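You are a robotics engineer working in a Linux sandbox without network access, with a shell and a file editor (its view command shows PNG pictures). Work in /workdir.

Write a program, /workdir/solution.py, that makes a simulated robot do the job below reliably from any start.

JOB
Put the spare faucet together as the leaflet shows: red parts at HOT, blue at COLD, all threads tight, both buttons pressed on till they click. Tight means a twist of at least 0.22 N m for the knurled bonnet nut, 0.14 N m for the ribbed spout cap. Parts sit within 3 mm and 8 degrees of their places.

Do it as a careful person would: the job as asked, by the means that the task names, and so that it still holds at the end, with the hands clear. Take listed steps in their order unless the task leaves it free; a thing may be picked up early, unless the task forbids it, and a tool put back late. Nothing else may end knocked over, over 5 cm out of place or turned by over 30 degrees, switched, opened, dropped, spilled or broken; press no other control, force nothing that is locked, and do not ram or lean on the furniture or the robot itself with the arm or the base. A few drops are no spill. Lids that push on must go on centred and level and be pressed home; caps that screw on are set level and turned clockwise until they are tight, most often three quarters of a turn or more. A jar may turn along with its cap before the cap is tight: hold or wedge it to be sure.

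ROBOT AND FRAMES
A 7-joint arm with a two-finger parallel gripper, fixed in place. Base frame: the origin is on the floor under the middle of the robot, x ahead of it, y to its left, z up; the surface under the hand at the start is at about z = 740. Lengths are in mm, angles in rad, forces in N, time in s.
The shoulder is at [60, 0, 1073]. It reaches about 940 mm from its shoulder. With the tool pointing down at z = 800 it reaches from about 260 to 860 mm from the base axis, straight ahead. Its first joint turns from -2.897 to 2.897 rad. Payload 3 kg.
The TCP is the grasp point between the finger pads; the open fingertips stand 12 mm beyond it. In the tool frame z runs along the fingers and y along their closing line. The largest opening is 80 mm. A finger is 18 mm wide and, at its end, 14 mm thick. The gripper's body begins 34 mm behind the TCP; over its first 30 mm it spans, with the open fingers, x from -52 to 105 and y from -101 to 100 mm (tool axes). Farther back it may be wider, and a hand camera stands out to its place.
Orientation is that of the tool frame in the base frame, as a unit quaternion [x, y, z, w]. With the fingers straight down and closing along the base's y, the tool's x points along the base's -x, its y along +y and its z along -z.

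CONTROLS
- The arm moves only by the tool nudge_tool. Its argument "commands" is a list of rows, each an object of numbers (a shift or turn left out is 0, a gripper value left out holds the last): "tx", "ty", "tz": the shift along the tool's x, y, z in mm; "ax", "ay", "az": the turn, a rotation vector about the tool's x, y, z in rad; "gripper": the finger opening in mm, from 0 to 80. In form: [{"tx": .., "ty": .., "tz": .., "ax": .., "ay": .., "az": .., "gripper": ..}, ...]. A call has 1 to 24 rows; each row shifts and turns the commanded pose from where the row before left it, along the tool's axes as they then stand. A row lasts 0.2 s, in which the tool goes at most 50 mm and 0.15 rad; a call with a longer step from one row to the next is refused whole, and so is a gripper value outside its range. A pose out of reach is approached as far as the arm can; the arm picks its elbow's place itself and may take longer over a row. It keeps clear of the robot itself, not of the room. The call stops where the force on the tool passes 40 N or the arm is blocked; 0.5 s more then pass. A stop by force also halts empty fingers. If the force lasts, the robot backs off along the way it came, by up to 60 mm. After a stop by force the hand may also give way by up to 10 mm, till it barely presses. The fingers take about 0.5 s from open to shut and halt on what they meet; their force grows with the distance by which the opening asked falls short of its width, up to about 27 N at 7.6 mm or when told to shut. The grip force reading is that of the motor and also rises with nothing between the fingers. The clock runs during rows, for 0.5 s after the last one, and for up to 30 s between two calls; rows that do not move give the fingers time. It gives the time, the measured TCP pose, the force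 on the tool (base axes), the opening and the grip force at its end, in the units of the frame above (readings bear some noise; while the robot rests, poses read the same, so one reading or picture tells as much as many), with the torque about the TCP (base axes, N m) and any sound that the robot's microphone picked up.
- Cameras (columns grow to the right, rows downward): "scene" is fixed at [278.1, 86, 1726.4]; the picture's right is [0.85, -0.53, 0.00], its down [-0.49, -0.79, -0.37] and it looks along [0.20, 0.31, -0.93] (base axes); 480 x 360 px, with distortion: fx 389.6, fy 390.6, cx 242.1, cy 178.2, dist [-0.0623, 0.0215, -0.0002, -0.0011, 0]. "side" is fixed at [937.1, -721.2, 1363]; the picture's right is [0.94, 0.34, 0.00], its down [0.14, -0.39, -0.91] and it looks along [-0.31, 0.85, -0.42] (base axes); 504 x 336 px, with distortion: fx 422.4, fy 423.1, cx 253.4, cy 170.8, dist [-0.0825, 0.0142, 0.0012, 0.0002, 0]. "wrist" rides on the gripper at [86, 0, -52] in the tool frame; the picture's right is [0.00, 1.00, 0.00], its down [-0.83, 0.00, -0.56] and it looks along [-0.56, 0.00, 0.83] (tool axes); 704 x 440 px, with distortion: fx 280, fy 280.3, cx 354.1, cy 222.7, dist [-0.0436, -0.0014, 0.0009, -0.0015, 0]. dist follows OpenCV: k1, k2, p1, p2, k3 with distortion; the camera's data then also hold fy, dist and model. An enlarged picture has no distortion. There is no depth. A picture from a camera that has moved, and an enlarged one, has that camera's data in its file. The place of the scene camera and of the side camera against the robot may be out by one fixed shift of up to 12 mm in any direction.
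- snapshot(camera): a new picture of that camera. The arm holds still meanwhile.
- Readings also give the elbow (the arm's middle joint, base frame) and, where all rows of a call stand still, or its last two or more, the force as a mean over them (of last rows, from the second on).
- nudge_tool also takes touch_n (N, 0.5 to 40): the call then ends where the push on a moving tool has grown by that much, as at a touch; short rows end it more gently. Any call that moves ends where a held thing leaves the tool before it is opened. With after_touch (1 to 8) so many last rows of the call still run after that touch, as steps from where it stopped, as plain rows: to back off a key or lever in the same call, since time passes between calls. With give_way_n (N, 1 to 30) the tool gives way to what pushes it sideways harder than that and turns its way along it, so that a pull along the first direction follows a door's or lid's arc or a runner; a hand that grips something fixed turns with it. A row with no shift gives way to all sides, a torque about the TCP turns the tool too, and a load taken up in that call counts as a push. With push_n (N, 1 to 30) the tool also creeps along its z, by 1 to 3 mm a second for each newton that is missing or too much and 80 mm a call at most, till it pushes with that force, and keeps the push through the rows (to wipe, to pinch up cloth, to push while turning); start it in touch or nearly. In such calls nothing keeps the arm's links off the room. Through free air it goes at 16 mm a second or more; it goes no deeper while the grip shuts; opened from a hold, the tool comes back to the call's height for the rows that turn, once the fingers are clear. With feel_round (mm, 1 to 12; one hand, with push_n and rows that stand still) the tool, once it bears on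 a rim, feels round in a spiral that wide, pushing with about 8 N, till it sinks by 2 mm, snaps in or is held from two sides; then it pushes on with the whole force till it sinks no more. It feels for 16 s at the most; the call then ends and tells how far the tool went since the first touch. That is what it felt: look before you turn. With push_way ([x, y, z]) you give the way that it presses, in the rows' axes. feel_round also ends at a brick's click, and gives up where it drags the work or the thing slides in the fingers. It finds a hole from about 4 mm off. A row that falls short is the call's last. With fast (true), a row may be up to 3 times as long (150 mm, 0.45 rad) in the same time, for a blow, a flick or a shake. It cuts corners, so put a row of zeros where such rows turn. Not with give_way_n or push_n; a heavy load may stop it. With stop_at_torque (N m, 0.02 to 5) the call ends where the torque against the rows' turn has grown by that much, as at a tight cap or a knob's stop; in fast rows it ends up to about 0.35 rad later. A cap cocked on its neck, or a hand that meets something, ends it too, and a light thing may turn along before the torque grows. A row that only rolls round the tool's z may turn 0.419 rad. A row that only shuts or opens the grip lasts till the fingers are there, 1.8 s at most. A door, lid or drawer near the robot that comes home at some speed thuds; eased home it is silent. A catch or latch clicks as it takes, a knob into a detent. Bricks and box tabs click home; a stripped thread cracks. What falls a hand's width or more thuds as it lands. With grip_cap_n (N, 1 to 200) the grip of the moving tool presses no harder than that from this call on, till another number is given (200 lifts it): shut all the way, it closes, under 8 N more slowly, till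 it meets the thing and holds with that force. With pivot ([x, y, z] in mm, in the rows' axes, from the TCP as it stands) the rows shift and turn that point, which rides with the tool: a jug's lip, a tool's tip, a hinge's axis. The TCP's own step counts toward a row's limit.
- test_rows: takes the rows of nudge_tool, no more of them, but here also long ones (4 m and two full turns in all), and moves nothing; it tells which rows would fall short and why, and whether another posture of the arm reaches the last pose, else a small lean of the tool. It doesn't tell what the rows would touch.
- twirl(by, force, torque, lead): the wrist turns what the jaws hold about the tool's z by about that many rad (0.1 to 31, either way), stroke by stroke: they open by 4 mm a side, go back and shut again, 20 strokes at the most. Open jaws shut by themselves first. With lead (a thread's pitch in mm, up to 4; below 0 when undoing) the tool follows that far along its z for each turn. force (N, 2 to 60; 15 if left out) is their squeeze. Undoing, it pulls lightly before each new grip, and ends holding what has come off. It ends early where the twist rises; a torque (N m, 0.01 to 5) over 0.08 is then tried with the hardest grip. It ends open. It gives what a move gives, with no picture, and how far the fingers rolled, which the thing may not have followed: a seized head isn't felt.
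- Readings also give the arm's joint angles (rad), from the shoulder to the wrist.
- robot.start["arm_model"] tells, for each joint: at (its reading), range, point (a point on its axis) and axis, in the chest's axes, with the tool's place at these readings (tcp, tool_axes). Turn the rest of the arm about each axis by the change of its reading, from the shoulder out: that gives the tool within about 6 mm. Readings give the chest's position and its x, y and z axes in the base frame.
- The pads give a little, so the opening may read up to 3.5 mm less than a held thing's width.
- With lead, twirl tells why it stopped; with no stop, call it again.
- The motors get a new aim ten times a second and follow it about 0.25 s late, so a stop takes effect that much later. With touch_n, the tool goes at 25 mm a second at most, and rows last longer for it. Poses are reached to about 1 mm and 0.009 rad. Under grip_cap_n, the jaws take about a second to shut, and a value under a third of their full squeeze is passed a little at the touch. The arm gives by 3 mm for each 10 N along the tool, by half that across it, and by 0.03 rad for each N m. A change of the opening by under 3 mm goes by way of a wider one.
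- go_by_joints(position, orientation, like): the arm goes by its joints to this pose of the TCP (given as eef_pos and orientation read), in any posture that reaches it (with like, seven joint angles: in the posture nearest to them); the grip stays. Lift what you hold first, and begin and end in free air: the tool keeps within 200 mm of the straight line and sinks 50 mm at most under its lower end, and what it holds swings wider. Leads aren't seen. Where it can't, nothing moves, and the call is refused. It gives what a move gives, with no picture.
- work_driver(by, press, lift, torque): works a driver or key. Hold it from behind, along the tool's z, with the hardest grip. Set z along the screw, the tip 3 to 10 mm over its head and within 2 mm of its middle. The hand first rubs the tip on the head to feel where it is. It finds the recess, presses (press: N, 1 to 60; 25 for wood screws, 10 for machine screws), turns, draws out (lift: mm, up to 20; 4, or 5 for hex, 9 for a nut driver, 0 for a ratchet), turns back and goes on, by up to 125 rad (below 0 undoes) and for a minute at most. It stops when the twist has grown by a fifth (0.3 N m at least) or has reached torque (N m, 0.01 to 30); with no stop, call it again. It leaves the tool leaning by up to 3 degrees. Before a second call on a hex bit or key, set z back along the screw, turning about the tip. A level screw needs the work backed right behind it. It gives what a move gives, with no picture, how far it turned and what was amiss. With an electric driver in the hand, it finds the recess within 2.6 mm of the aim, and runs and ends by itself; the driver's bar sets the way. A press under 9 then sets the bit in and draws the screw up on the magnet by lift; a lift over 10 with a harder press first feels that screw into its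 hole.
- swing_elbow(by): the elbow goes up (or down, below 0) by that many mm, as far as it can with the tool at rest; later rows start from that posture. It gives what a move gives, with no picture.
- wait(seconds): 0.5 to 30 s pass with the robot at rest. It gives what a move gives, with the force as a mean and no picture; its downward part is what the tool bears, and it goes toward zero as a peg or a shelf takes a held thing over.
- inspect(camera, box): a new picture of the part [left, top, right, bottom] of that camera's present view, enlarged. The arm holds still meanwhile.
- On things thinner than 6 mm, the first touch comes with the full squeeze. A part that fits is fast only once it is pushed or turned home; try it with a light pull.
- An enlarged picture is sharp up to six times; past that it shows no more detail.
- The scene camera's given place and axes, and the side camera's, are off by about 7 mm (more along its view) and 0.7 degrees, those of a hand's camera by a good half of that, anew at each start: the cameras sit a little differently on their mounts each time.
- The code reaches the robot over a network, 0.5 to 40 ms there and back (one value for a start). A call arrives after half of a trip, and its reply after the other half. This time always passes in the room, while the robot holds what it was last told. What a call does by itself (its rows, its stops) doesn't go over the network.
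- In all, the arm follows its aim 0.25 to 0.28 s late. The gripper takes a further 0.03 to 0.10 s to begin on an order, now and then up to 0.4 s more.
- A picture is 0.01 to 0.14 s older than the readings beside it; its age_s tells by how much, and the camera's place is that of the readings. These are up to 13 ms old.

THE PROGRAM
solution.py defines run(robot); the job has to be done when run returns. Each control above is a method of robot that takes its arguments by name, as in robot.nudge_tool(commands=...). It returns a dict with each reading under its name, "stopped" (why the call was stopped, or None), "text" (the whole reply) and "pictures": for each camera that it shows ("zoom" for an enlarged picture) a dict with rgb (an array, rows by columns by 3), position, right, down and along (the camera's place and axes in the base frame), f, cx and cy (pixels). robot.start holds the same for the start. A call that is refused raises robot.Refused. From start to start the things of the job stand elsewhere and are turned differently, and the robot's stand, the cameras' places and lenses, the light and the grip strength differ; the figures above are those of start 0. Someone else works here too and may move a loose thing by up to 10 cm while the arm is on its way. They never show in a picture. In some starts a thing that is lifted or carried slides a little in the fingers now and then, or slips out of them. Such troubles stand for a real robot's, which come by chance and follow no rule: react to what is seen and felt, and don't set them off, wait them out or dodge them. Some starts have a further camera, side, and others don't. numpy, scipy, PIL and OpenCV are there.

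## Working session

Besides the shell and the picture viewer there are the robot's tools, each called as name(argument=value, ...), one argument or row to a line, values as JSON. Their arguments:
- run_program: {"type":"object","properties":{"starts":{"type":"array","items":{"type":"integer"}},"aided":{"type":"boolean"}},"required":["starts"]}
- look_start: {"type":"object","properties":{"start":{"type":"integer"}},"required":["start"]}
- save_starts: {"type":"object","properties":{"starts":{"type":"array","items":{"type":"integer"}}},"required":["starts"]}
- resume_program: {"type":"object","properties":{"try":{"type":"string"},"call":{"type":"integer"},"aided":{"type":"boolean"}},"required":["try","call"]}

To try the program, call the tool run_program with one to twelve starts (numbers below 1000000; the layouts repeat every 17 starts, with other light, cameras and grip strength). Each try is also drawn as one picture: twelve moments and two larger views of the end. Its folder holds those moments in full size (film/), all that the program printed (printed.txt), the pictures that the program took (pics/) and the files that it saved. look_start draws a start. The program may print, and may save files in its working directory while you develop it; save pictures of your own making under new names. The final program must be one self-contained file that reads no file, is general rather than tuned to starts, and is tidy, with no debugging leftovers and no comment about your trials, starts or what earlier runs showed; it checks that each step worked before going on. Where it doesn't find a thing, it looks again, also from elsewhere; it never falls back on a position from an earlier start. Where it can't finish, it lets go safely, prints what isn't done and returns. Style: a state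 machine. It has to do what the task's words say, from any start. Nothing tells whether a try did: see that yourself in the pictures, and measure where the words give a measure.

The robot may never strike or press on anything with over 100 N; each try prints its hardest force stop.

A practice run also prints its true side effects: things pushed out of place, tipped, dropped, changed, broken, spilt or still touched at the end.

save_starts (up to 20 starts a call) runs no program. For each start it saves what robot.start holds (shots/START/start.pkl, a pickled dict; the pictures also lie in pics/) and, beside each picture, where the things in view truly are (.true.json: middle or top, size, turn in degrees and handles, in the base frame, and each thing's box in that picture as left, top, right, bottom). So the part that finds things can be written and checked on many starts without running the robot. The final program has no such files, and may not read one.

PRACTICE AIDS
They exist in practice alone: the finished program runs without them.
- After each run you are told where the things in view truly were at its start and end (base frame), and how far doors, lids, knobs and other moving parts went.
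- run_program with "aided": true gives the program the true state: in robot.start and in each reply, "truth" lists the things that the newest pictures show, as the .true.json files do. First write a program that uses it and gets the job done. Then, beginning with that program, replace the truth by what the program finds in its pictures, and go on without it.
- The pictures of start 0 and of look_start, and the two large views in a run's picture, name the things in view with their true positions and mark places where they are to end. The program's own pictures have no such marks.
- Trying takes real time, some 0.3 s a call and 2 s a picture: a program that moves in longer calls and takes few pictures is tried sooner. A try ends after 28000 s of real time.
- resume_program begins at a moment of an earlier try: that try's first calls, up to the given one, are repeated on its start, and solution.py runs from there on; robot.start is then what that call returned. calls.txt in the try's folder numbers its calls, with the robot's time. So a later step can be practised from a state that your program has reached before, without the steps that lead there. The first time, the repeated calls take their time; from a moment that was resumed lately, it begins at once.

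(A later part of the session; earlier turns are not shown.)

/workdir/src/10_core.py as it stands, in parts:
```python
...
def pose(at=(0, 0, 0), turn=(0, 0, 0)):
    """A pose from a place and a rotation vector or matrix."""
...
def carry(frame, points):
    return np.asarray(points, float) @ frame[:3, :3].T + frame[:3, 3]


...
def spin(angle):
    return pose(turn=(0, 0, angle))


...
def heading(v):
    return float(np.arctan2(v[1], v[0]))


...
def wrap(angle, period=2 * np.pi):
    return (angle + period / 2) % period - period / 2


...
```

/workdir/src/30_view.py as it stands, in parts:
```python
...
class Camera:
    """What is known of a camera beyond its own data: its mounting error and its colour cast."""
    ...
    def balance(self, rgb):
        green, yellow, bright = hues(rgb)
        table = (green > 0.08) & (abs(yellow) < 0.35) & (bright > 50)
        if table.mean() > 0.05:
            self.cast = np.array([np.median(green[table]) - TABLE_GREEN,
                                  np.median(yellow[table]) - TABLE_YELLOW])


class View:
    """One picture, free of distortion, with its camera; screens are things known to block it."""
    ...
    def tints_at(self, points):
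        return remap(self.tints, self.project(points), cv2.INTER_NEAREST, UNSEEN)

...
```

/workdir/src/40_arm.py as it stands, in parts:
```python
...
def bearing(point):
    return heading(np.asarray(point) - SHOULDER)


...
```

```bash
cd /workdir && cat dev/lib.py dev/mont.py dev/t1.py dev/meas.py dev/tab.py; cat dev/base.py dev/e2lib.py
```

```text
import sys,pickle,glob,json,time,os
for _f in sorted(glob.glob('/workdir/src/[0-9]*.py')): exec(compile(open(_f).read(),_f,'exec'))
sys.path.insert(0,'/workdir/dev')
from mont import mont
np.set_printoptions(precision=2,suppress=True,linewidth=200)
PAL=np.array([[90,160,90],[255,255,255],[0,0,0],[0,0,255],[255,60,0],[0,200,255],[60,100,150],[200,0,200],[60,60,60]],np.uint8)
def truth_of(i):
    T={}
    for c in ('scene','wrist','side'):
        for t in json.load(open(f'/workdir/shots/{i%17}/pics/000_{c}.true.json'))['things']: T[(t['name'],tuple(t['centre']))]=t
    return list(T.values())
def draw(view,things,im=None,col=(0,0,255),k=1):
    im=view.rgb[...,::-1].copy() if im is None else im
    for shape,frame in things:
        for u in view.outline(shape,frame,gap=1.2)[1]: cv2.circle(im,tuple(np.round(((u+.5)*k-.5)).astype(int)),0 if view.scale(frame[:3,3])*k<3 else 1,col,-1)
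    return im
import sys,cv2,numpy as np
def mont(out,files,cols,scale=1.0,rot=False,label=True):
    ims=[]
    for f in files:
        im=cv2.imread(f) if isinstance(f,str) else f
        if rot: im=cv2.rotate(im,cv2.ROTATE_180)
        if scale!=1: im=cv2.resize(im,None,fx=scale,fy=scale,interpolation=cv2.INTER_AREA if scale<1 else cv2.INTER_CUBIC)
        if label and isinstance(f,str): cv2.putText(im,f.split('/')[-1][:-4],(3,14),0,0.5,(0,255,255),1)
        ims.append(im)
    H=max(i.shape[0] for i in ims); W=max(i.shape[1] for i in ims)
    rows=-(-len(ims)//cols); M=np.zeros((rows*H,cols*W,3),np.uint8)
    for k,im in enumerate(ims): M[k//cols*H:k//cols*H+im.shape[0],k%cols*W:k%cols*W+im.shape[1]]=im
    cv2.imwrite(out,M)
if __name__=='__main__':
    mont(sys.argv[1],sys.argv[5:],int(sys.argv[2]),float(sys.argv[3]),sys.argv[4]=='1')
exec(open('/workdir/dev/lib.py').read())
ims=[]
for i in (3,24,28,29,6,12):
    s=pickle.load(open(f'shots/{i}/start.pkl','rb')); c=Camera(); c.balance(s['pictures']['wrist']['rgb']); v=View(s['pictures']['wrist'],c)
    ims+=[v.rgb[...,::-1].copy(),PAL[v.tints]]
mont('view/a.png',ims,4,0.68)
import sys,pickle,glob,json
exec(open('/workdir/src/10_core.py').read())
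sys.path.insert(0,'/workdir/dev')
from mont import mont
np.set_printoptions(precision=3,suppress=True,linewidth=200)
M=pose([86.3,0,-51.5],Rotation.from_matrix(np.array([[0,1,0],[-.827,0,-.5622],[-.5622,0,.827]]).T).as_matrix())
_x=np.load('/workdir/dev/fix_mix.npy')
class V:
    fix=pose(_x[:3],_x[3:6]/100)
    def __init__(s,f):
        p=pickle.load(open(f,'rb')); s.name=f; s.p=p
        s.rgb=p['rgb']; s.f=p['f']; s.c=np.array([p['cx'],p['cy']])
        if 'dist' in p:
            K=np.array([[p['f'],0,p['cx']],[0,p['fy'],p['cy']],[0,0,1]]); K2=K.copy(); K2[1,1]=p['f']
            s.rgb=cv2.undistort(s.rgb,K,np.array(p['dist']),None,K2)
        s.told=pose(p['position'],Rotation.from_matrix(np.array([p['right'],p['down'],p['along']]).T).as_matrix())
        if 'tcp' in p and np.linalg.norm(p['position']-p['tcp'])<120: s.told=pose(p['tcp'],(s.told@inverse(M))[:3,:3])@M
        s.lab=cv2.GaussianBlur(cv2.cvtColor(s.rgb.astype(np.float32)/255,cv2.COLOR_RGB2Lab),(0,0),0.8)
    def T(s): return s.told@V.fix
    def proj(s,P):
        q=carry(inverse(s.T()),P); return s.c+s.f*q[...,:2]/q[...,2:]
    def ray(s,u):
        return s.T()[:3,3], s.T()[:3,:3]@unit([*((np.array(u)-s.c)/s.f),1])
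    def hit(s,u,z):
        o,d=s.ray(u); return o+d*(z-o[2])/d[2]
    def sample(s,u,img=None):
        u=u.astype(np.float32); return cv2.remap(s.lab if img is None else img,u[...,0],u[...,1],cv2.INTER_LINEAR)
    def snap(s,u,n,k):
        t=np.arange(-k-1,k+1.01,0.5); pr=s.sample(u[:,None]+n[:,None]*t[None,:,None])
        g=np.linalg.norm(pr[:,2:]-pr[:,:-2],axis=2); t=t[1:-1]
        i=np.clip((g*np.exp(-0.5*(t/k)**2)).argmax(1),1,len(t)-2); r=np.arange(len(u))
        a,b,c=g[r,i-1],g[r,i],g[r,i+1]
        d=t[i]+0.5*np.clip(0.5*(a-c)/np.minimum(a-2*b+c,-1e-6),-1,1)
        ok=(u>k+2).all(1)&(u<np.array(s.rgb.shape[1::-1])-k-3).all(1)&(b>1)
        return u+n*d[:,None],ok
def tri(obs):
    A=np.zeros((3,3));b=np.zeros(3)
    for v,u in obs:
        o,d=v.ray(u); M=np.eye(3)-np.outer(d,d); A+=M;b+=M@o
    return np.linalg.solve(A,b)
def circ(c,r,n=60):
    a=np.arange(n)*2*np.pi/n
    return np.array(c)+r*np.stack([np.cos(a),np.sin(a),0*a],1)
def ortho(v,c,half,res,z):
    g=np.arange(-half,half,res); X,Y=np.meshgrid(g,g)
    P=np.stack([c[0]-Y,c[1]-X,0*X+z],-1)
    return v.sample(v.proj(P),v.rgb)[...,::-1].copy()

def section(v,c,hw,z0,z1,res=0.125,side=None,up=UP):
    c=np.array(c,float); side=unit(np.cross(c-v.T()[:3,3],UP)) if side is None else np.array(side)
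    X,Z=np.meshgrid(np.arange(-hw,hw,res),np.arange(z1,z0,-res))
    im=v.sample(v.proj(c+X[...,None]*side+Z[...,None]*up),v.rgb)[...,::-1].copy(); ov=im.copy()
    st=5 if res<0.2 else 10
    for z in range(-100,200,st):
        y=int(round((z1-z)/res)); cv2.line(ov,(0,y),(9999,y),(0,0,255)); cv2.putText(im,str(z),(0,y),0,0.4,(0,255,255))
    for x in range(-200,200,st):
        u=int(round((x+hw)/res)); cv2.line(ov,(u,0),(u,9999),(0,0,255)); cv2.putText(im,str(x),(u,10),0,0.35,(0,255,255))
    return cv2.addWeighted(im,0.7,ov,0.3,0)
import json,pickle,numpy as np
import sys
for i in range(int(sys.argv[1]),int(sys.argv[2])):
  s=pickle.load(open(f'shots/{i}/start.pkl','rb'))
  T={}
  for c in ('scene','wrist','side'):
    try: d=json.load(open(f'shots/{i}/pics/000_{c}.true.json'))
    except: continue
    for t in d['things']: T[(t['name'],tuple(t['centre']))]=t
    ex=set(d)-{'time_s','things'}
    if ex: print(ex)
  print('==',i,s['eef_pos'],s['orientation'],s['chest position'],list(s['pictures']),len(T), s['pictures']['wrist']['f'])
  print('  ','; '.join(f"{k[0].split()[0][0]+k[0].split()[-1][:4]} {int(k[1][0])},{int(k[1][1])}"+(f" z{t['centre'][2]:.0f} yaw{t['yaw']:.0f} tilt{t['tilt']}" if t['tilt'] or 'spout'==k[0][-5:] or t['foot_top_z'][0]!=740 else '') for k,t in sorted(T.items())))
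import numpy as np, cv2, pickle, json, time
from scipy.spatial.transform import Rotation as Rot

def unit(v):
    v=np.asarray(v,float); return v/np.linalg.norm(v)
def down(yaw,pitch=0.0):
    """Tool pointing down; the camera looks toward yaw; pitch leans the fingers toward yaw."""
    return (Rot.from_euler('z',yaw)*Rot.from_euler('y',-pitch)*Rot.from_quat([0,1,0,0])).as_matrix()
class A:
    def __init__(s,robot):
        s.r=robot; s.last=robot.start; s.n=0; s.log=[]
        s.p=np.array(s.last['eef_pos'],float); s.R=Rot.from_quat(s.last['orientation']).as_matrix()
    def upd(s,r):
        s.last=r
        s.p=np.array(r['eef_pos'],float); s.R=Rot.from_quat(r['orientation']).as_matrix()
        return r
    def rows(s,p0,R0,p,R,step=45,turn=0.14,n=None):
        d=np.asarray(p)-p0; w=Rot.from_matrix(R0.T@R).as_rotvec()
        n=n or max(1,int(np.ceil(max(np.linalg.norm(d)/step,np.linalg.norm(w)/turn))))
        out=[]
        for i in range(n):
            t=(R0@Rot.from_rotvec(w*i/n).as_matrix()).T@d/n
            out.append(dict(zip(('tx','ty','tz','ax','ay','az'),map(float,[*t,*(w/n)]))))
        return out
    def go(s,p,R=None,g=None,step=45,still=0,**k):
        R=s.R if R is None else R
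        rows=s.rows(s.p,s.R,p,R,step)+[{}]*still
        if g is not None: rows[0]['gripper']=g
        for i in range(0,len(rows),24):
            r=s.upd(s.r.nudge_tool(commands=rows[i:i+24],**k))
            if r['stopped']: break
        return r
    def n_(s,rows,**k):
        return s.upd(s.r.nudge_tool(commands=rows,**k))
    def keep(s,name,pic):
        pic=dict(pic); pic['tcp']=s.p.copy(); pic['R']=s.R.copy()
        pickle.dump(pic,open(f'{name}.pkl','wb'))
        cv2.imwrite(f'{name}.png',pic['rgb'][...,::-1])
        return pic
    def snap(s,name,cam='wrist'):
        r=s.r.snapshot(camera=cam); s.lastpic=r
        return s.keep(name,r['pictures'][cam])
    def zoom(s,name,box,cam='wrist'):
        r=s.r.inspect(camera=cam,box=[int(b) for b in box]); s.lastpic=r
        return s.keep(name,r['pictures']['zoom'])
def proj(c,P):
    d=np.asarray(P,float)-c['position']; z=d@c['along']
    return np.stack([c['cx']+c['f']*(d@c['right'])/z,c['cy']+c.get('fy',c['f'])*(d@c['down'])/z],-1)
def wristcam(a):
    R=a.R
    return dict(position=a.p+R@[86,0,-52],right=R@[0,1,0],down=R@unit([-0.829,0,-0.559]),along=R@unit([-0.559,0,0.829]),f=280,cx=352,cy=220)
def zoom_at(a,name,P,rad,cam='wrist'):
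    c=wristcam(a) if cam=='wrist' else a.r.start['pictures'][cam]
    W,H=(704,440) if cam=='wrist' else c['rgb'].shape[1::-1]
    u=proj(c,P); h=rad*c['f']/((np.asarray(P)-c['position'])@c['along']); w=h*W/H
    return a.zoom(name,[max(0,u[0]-w),max(0,u[1]-h),min(W,u[0]+w),min(H,u[1]+h)],cam)
LOG=open('log.txt','w')
SKIP=('stopped','text','time','eef_pos','orientation','force','moment','finger_gap','grip_force','joint angles','elbow',"joints allow a turn about the tool's z of",'chest position','chest axes','truth','pictures')
def L(*x): print(*x,file=LOG,flush=True)
def show(a,tag):
    r=a.last; L(f"{tag} t{r['time']} p{r['eef_pos']} F{r['force']} Mz{r['moment'][2]} g{r['finger_gap']}/{r['grip_force']}",(r['stopped'] or '')[:130].replace('the force on the tool changed by as much as was asked; the commanded pose now lies on the row','TOUCH')[:130],{k:v for k,v in r.items() if k not in SKIP and not k.startswith('stopped')} or '')
def fine(a,p,R,tol=0.4):
    for i in range(5):
        if np.linalg.norm((a.p-p)[:2])<tol and abs(a.p[2]-p[2])<0.8: break
        a.go(p,R)
def truth(a,name,near,tag):
    zoom_at(a,tag,near,32)
    T=[t for t in a.lastpic['truth'] if t['name']==name]
    if not T: L('  not in truth',name); return None
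    t=min(T,key=lambda t:np.linalg.norm(np.array(t['centre'])-near)); L('  truth',tag,t['centre'],t['yaw'],t['tilt']); return t
def pick(a,name,c,yaw,w,h,k,off=(0,0),pitch=0):
    R=down(yaw,pitch); c=np.array(c,float)
    a.go([*a.p[:2],890]); a.go([*c[:2],890],R,g=w+14); a.go([*c[:2],815],R)
    t=truth(a,name,c,k+'_0'); p=np.array([*(np.array(t['centre'][:2])+off),740+h])
    a.go(p+[0,0,25],R); fine(a,p+[0,0,25],R,0.8); a.go(p,R,step=10); fine(a,p,R)
    a.n_([{'gripper':0}]); show(a,k+' grip')
    truth(a,name,a.p-[0,0,8],k+'_1')
    a.go([*a.p[:2],900],step=25); truth(a,name,a.p-[0,0,8],k+'_2'); show(a,'lifted'); return t
def put(a,name,P,yaw,z0,z1,k,touch=6):
    R=down(yaw); a.go([*P,900],R); a.go([*P,z0],R,step=20); fine(a,np.array([*P,z0]),R); show(a,'over'); truth(a,name,a.p-[0,0,15],k+'_3')
    a.go([*a.p[:2],z1],step=2.5,touch_n=touch); show(a,'down')
def rel(a,name,w,k):
    truth(a,name,a.p-[0,0,15],k+'_4'); q=a.p-[0,0,15]
    a.n_([{'gripper':w+10}]); show(a,'open'); a.go(a.p+[0,0,50],step=20); truth(a,name,q,k+'_5')
```

View /workdir/start0/pics/000_scene.png

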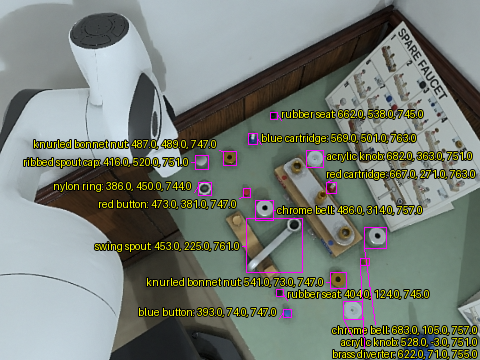

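View /workdir/start0/pics/000_wrist.png

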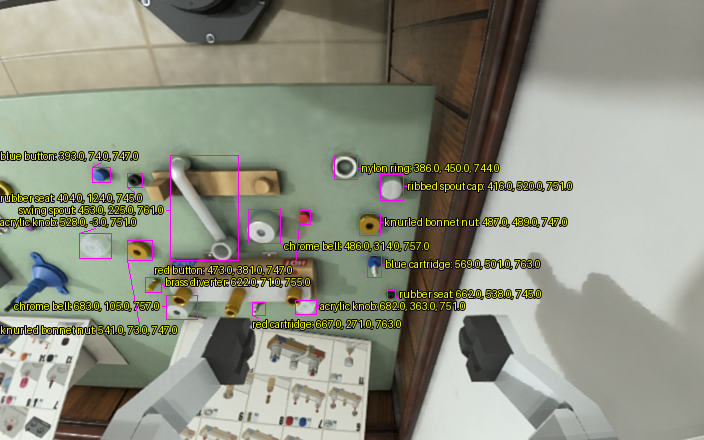

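```bash
cd /workdir && python3 dev/mont.py view/a.png 4 1.0 0 $(for i in 0 1 2 3 4 5 6 7 8 9 10 11; do echo shots/$i/pics/000_scene.png; done); python3 -c "
import json
d=json.load(open('shots/0/pics/000_scene.true.json'))
for t in d['things']: print(t)
" | cut -c1-260
```

```text
{'name': 'rubber seat', 'centre': [662.0, 538.0, 745.0], 'size': [17.0, 17.0, 10.0], 'yaw': 119.0, 'tilt': 0, 'foot_top_z': [740.0, 750.0], 'box': [270, 112, 277, 119]}
{'name': 'red cartridge', 'centre': [667.0, 271.0, 763.0], 'size': [25.0, 25.0, 47.0], 'yaw': -68.0, 'tilt': 0, 'foot_top_z': [740.0, 787.0], 'box': [326, 182, 336, 193]}
{'name': 'chrome bell', 'centre': [486.0, 314.0, 757.0], 'size': [48.0, 48.0, 33.0], 'yaw': 82.0, 'tilt': 0, 'foot_top_z': [740.0, 773.0], 'box': [255, 200, 273, 220]}
{'name': 'acrylic knob', 'centre': [682.0, 363.0, 751.0], 'size': [44.0, 44.0, 22.0], 'yaw': 72.0, 'tilt': 0, 'foot_top_z': [740.0, 762.0], 'box': [306, 150, 323, 167]}
{'name': 'rubber seat', 'centre': [404.0, 124.0, 745.0], 'size': [17.0, 17.0, 10.0], 'yaw': -82.0, 'tilt': 0, 'foot_top_z': [740.0, 750.0], 'box': [276, 289, 283, 296]}
{'name': 'blue cartridge', 'centre': [569.0, 501.0, 763.0], 'size': [25.0, 25.0, 47.0], 'yaw': -129.0, 'tilt': 0, 'foot_top_z': [740.0, 787.0], 'box': [248, 133, 257, 144]}
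{'name': 'chrome bell', 'centre': [683.0, 105.0, 757.0], 'size': [48.0, 48.0, 33.0], 'yaw': -69.0, 'tilt': 0, 'foot_top_z': [740.0, 773.0], 'box': [364, 227, 386, 248]}
{'name': 'acrylic knob', 'centre': [528.0, -3.0, 751.0], 'size': [44.0, 44.0, 22.0], 'yaw': 104.0, 'tilt': 0, 'foot_top_z': [740.0, 762.0], 'box': [343, 301, 362, 319]}
{'name': 'brass diverter', 'centre': [622.0, 71.0, 755.0], 'size': [12.0, 12.0, 30.0], 'yaw': -9.0, 'tilt': 0, 'foot_top_z': [740.0, 770.0], 'box': [360, 258, 369, 265]}
{'name': 'nylon ring', 'centre': [386.0, 450.0, 744.0], 'size': [34.0, 34.0, 9.0], 'yaw': 7.0, 'tilt': 0, 'foot_top_z': [740.0, 749.0], 'box': [198, 182, 211, 195]}
{'name': 'swing spout', 'centre': [453.0, 225.0, 761.0], 'size': [34.0, 180.0, 67.0], 'yaw': -79.0, 'tilt': 12, 'foot_top_z': [709.0, 813.0], 'box': [246, 218, 302, 272]}
{'name': 'knurled bonnet nut', 'centre': [487.0, 489.0, 747.0], 'size': [36.0, 36.0, 14.0], 'yaw': 132.0, 'tilt': 0, 'foot_top_z': [740.0, 754.0], 'box': [223, 151, 236, 165]}
{'name': 'red button', 'centre': [473.0, 381.0, 747.0], 'size': [18.0, 18.0, 14.0], 'yaw': 127.0, 'tilt': 0, 'foot_top_z': [740.0, 754.0], 'box': [243, 188, 250, 197]}
{'name': 'knurled bonnet nut', 'centre': [541.0, 73.0, 747.0], 'size': [36.0, 36.0, 14.0], 'yaw': 3.0, 'tilt': 0, 'foot_top_z': [740.0, 754.0], 'box': [330, 272, 346, 288]}
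{'name': 'blue button', 'centre': [393.0, 74.0, 747.0], 'size': [18.0, 18.0, 14.0], 'yaw': -173.0, 'tilt': 0, 'foot_top_z': [740.0, 754.0], 'box': [283, 309, 291, 317]}
{'name': 'ribbed spout cap', 'centre': [416.0, 520.0, 751.0], 'size': [34.0, 34.0, 23.0], 'yaw': 48.0, 'tilt': 0, 'foot_top_z': [740.0, 763.0], 'box': [195, 155, 208, 169]}
```

View /workdir/view/a.png

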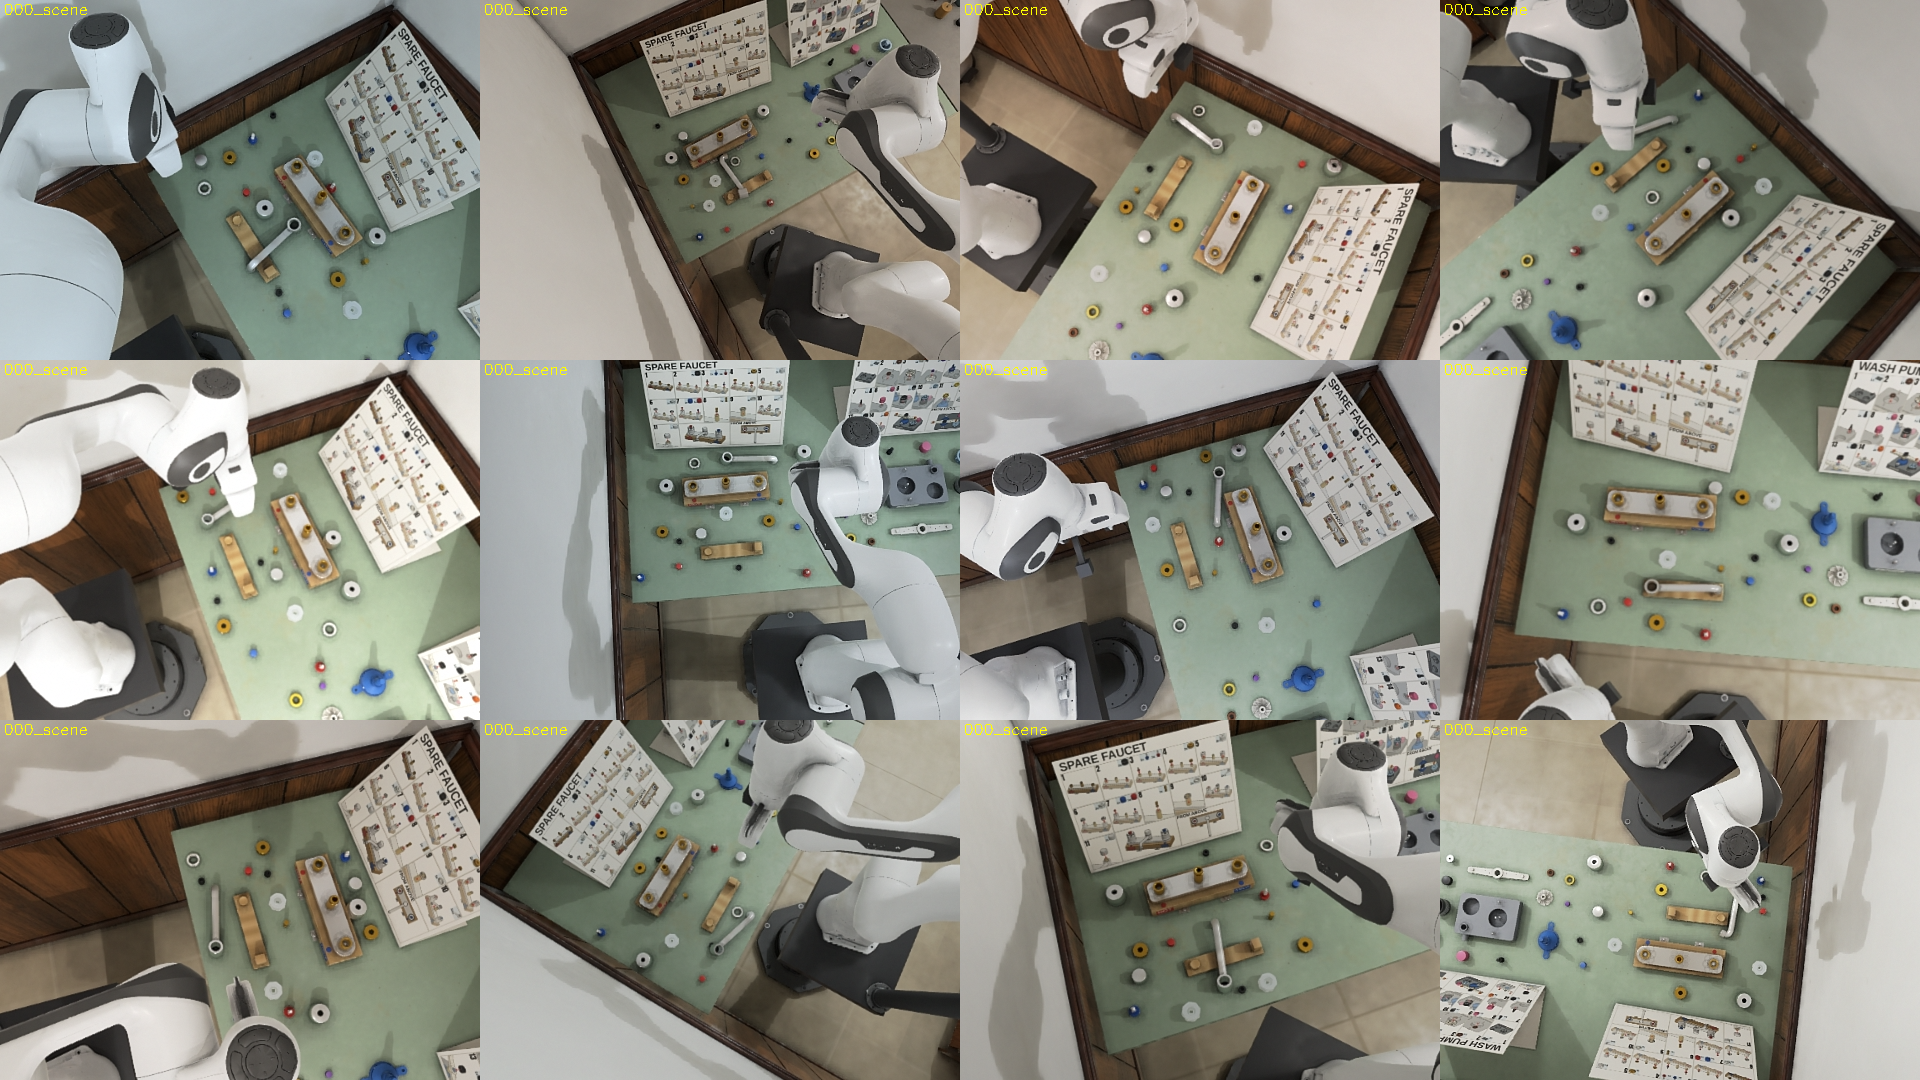

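```bash
cd /workdir && cat > dev/t2.py <<'EOF'
exec(open('/workdir/dev/lib.py').read())
TABLE=740.
def lattice_of(xs, ys, z=0.0):
    return np.stack(np.meshgrid(xs, ys, [z], indexing="ij"), -1)[:, :, 0]
def spot_body(view):
    steps = np.arange(-900, 901, 5.0)
    grid = lattice_of(steps + SHOULDER[0], steps, TABLE + 38)
    tints = view.tints_at(grid)
    layers = [np.isin(tints, kinds).astype(np.float32) for kinds in ((WHITE, BRASS), (WOOD, BRASS), (GREEN,))]
    best = (0.0, None)
    near = lattice_of(*[np.arange(-180, 181, 5.0)] * 2)
    for yaw in np.arange(0, np.pi, np.pi / 60):
        across, along, _ = abs(carry(spin(-yaw), near)).transpose(2, 0, 1)
        out = np.maximum(across - 42, along - 135)
        zones = [(across < 22) & (along < 120), (out < 0) & (across > 27), (out > 12) & (out < 28)]
        score = np.prod([cv2.filter2D(layer, -1, zone / zone.sum(), borderType=cv2.BORDER_CONSTANT)
                         for layer, zone in zip(layers, zones)], axis=0)
        if score.max() > best[0]:
            at = grid.reshape(-1, 3)[score.argmax()] - 38 * UP
            best = (float(score.max()), pose(at) @ spin(bearing(at) + wrap(yaw - bearing(at), np.pi)))
    return best
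for i in range(34):
    s=pickle.load(open(f'shots/{i}/start.pkl','rb')); out=f"{i} {s['chest position'][2]} {np.round(s['eef_pos']).astype(int)}"
    for n,p in s['pictures'].items():
        c=Camera(); c.balance(p['rgb']); v=View(p,c); t=time.time()
        sc,f=spot_body(v)
        out+=f" | {n[:2]} {sc:.2f}"+(f" {f[0,3]:.0f},{f[1,3]:.0f} {np.degrees(heading(f[:3,0])):.0f}" if sc>0.01 else '')
    print(out)
print(time.time()-t)
EOF
python3 dev/t2.py
```

```text
0 1072.9 [ 316  462 1082] | sc 0.38 605,245 0 | wr 0.32 615,260 -3 | si 0.37 610,220 0
1 1073.1 [ 424  222 1106] | sc 0.34 380,540 45 | wr 0.22 420,505 42 | si 0.19 400,525 36
2 1073.1 [ 309  431 1107] | sc 0.61 550,285 0 | wr 0.37 550,310 -3 | si 0.17 545,240 -36
3 1073.0 [ 464  -56 1067] | sc 0.52 580,-225 -45 | wr 0.40 560,-215 -45 | si 0.14 565,-230 -57
4 1073.0 [ 472  180 1056] | sc 0.40 665,105 0 | wr 0.37 650,110 3 | si 0.24 660,165 3
5 1073.1 [ 498   18 1083] | sc 0.38 620,250 0 | wr 0.45 600,250 0 | si 0.26 625,300 -12
6 1072.9 [ 300 -269 1029] | sc 0.42 240,-660 -90 | wr 0.09 295,-200 0 | si 0.24 235,-665 -93
7 1073.1 [ -28  410 1034] | sc 0.41 320,695 45 | wr 0.14 295,675 24 | si 0.18 310,715 36
8 1073.0 [ 437    6 1049] | sc 0.45 705,250 0 | wr 0.27 710,250 0 | si 0.18 715,330 0
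9 1072.8 [ 383    4 1110] | sc 0.38 610,160 0 | wr 0.39 595,160 -3 | si 0.26 605,175 -6
10 1072.9 [ 404  266 1018] | sc 0.45 350,500 45 | wr 0.21 390,470 42 | si 0.37 310,530 39
11 1073.1 [ 194  524 1113] | sc 0.55 390,625 45 | wr 0.42 380,610 48 | si 0.37 405,590 42
12 1072.9 [ 157  459 1042] | sc 0.40 610,245 0 | wr 0.12 595,340 0 | si 0.37 605,270 -6
13 1073.1 [ 186 -491 1082] | sc 0.47 255,-630 -90 | wr 0.53 245,-610 -90 | si 0.31 230,-605 -96
14 1073.0 [  84  502 1035] | sc 0.47 320,605 45 | wr 0.36 315,610 42 | si 0.22 300,645 48
15 1073.0 [ 405  266 1027] | sc 0.38 705,155 0 | wr 0.21 705,170 -3 | si 0.33 710,115 0
16 1072.9 [ 433  242 1092] | sc 0.45 560,330 0 | wr 0.47 550,305 0 | si 0.23 555,295 -3
17 1072.8 [ 416  249 1035] | sc 0.36 615,250 0 | wr 0.35 605,265 -3 | si 0.26 615,275 0
18 1073.0 [  64  386 1020] | sc 0.42 385,550 45 | wr 0.28 400,535 45 | si 0.24 360,595 33
19 1072.9 [ 132  373 1052] | sc 0.39 545,315 0 | wr 0.30 555,320 0 | si 0.27 560,365 -9
20 1072.9 [ 430  230 1088] | sc 0.44 570,-195 -45 | wr 0.16 585,-195 -48 | si 0.17 500,-250 -84
21 1073.0 [ 387  137 1072] | sc 0.39 655,95 0 | wr 0.35 655,115 0 | si 0.24 665,155 3
22 1073.0 [ 423  315 1098] | sc 0.51 610,255 0 | wr 0.41 605,255 3 | si 0.28 615,310 -3
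23 1072.8 [ 125 -473 1062] | sc 0.35 265,-670 -90 | wr 0.43 245,-660 -93 | si 0.22 240,-675 -90
24 1072.9 [  60  472 1060] | sc 0.45 325,675 45 | wr 0.35 310,685 42 | si 0.28 310,720 33
25 1072.9 [ 468  182 1046] | sc 0.23 720,225 6 | wr 0.31 715,260 0 | si 0.19 715,290 -9
26 1072.9 [ 174  372 1085] | sc 0.39 590,160 0 | wr 0.15 610,230 0 | si 0.28 595,180 -9
27 1073.1 [ 502  187 1050] | sc 0.39 345,510 45 | wr 0.05 505,485 123 | si 0.24 330,515 45
28 1072.9 [ 308  464 1120] | sc 0.55 385,605 45 | wr 0.46 390,610 45 | si 0.29 390,600 39
29 1073.0 [ 311  451 1027] | sc 0.41 600,225 0 | wr 0.28 610,245 0 | si 0.28 615,300 -3
30 1073.1 [ 125 -421 1058] | sc 0.56 260,-630 -90 | wr 0.44 250,-610 -93 | si 0.27 290,-620 -93
31 1072.9 [ 296  427 1123] | sc 0.41 300,610 45 | wr 0.47 320,605 45 | si 0.26 305,645 45
32 1072.8 [ 413 -215 1054] | sc 0.40 710,150 0 | wr 0.23 700,140 -6 | si 0.24 715,140 0
33 1073.0 [ 318  429 1030] | sc 0.50 550,305 0 | wr 0.29 550,310 -3 | si 0.19 550,275 -9
1.6098237037658691
```

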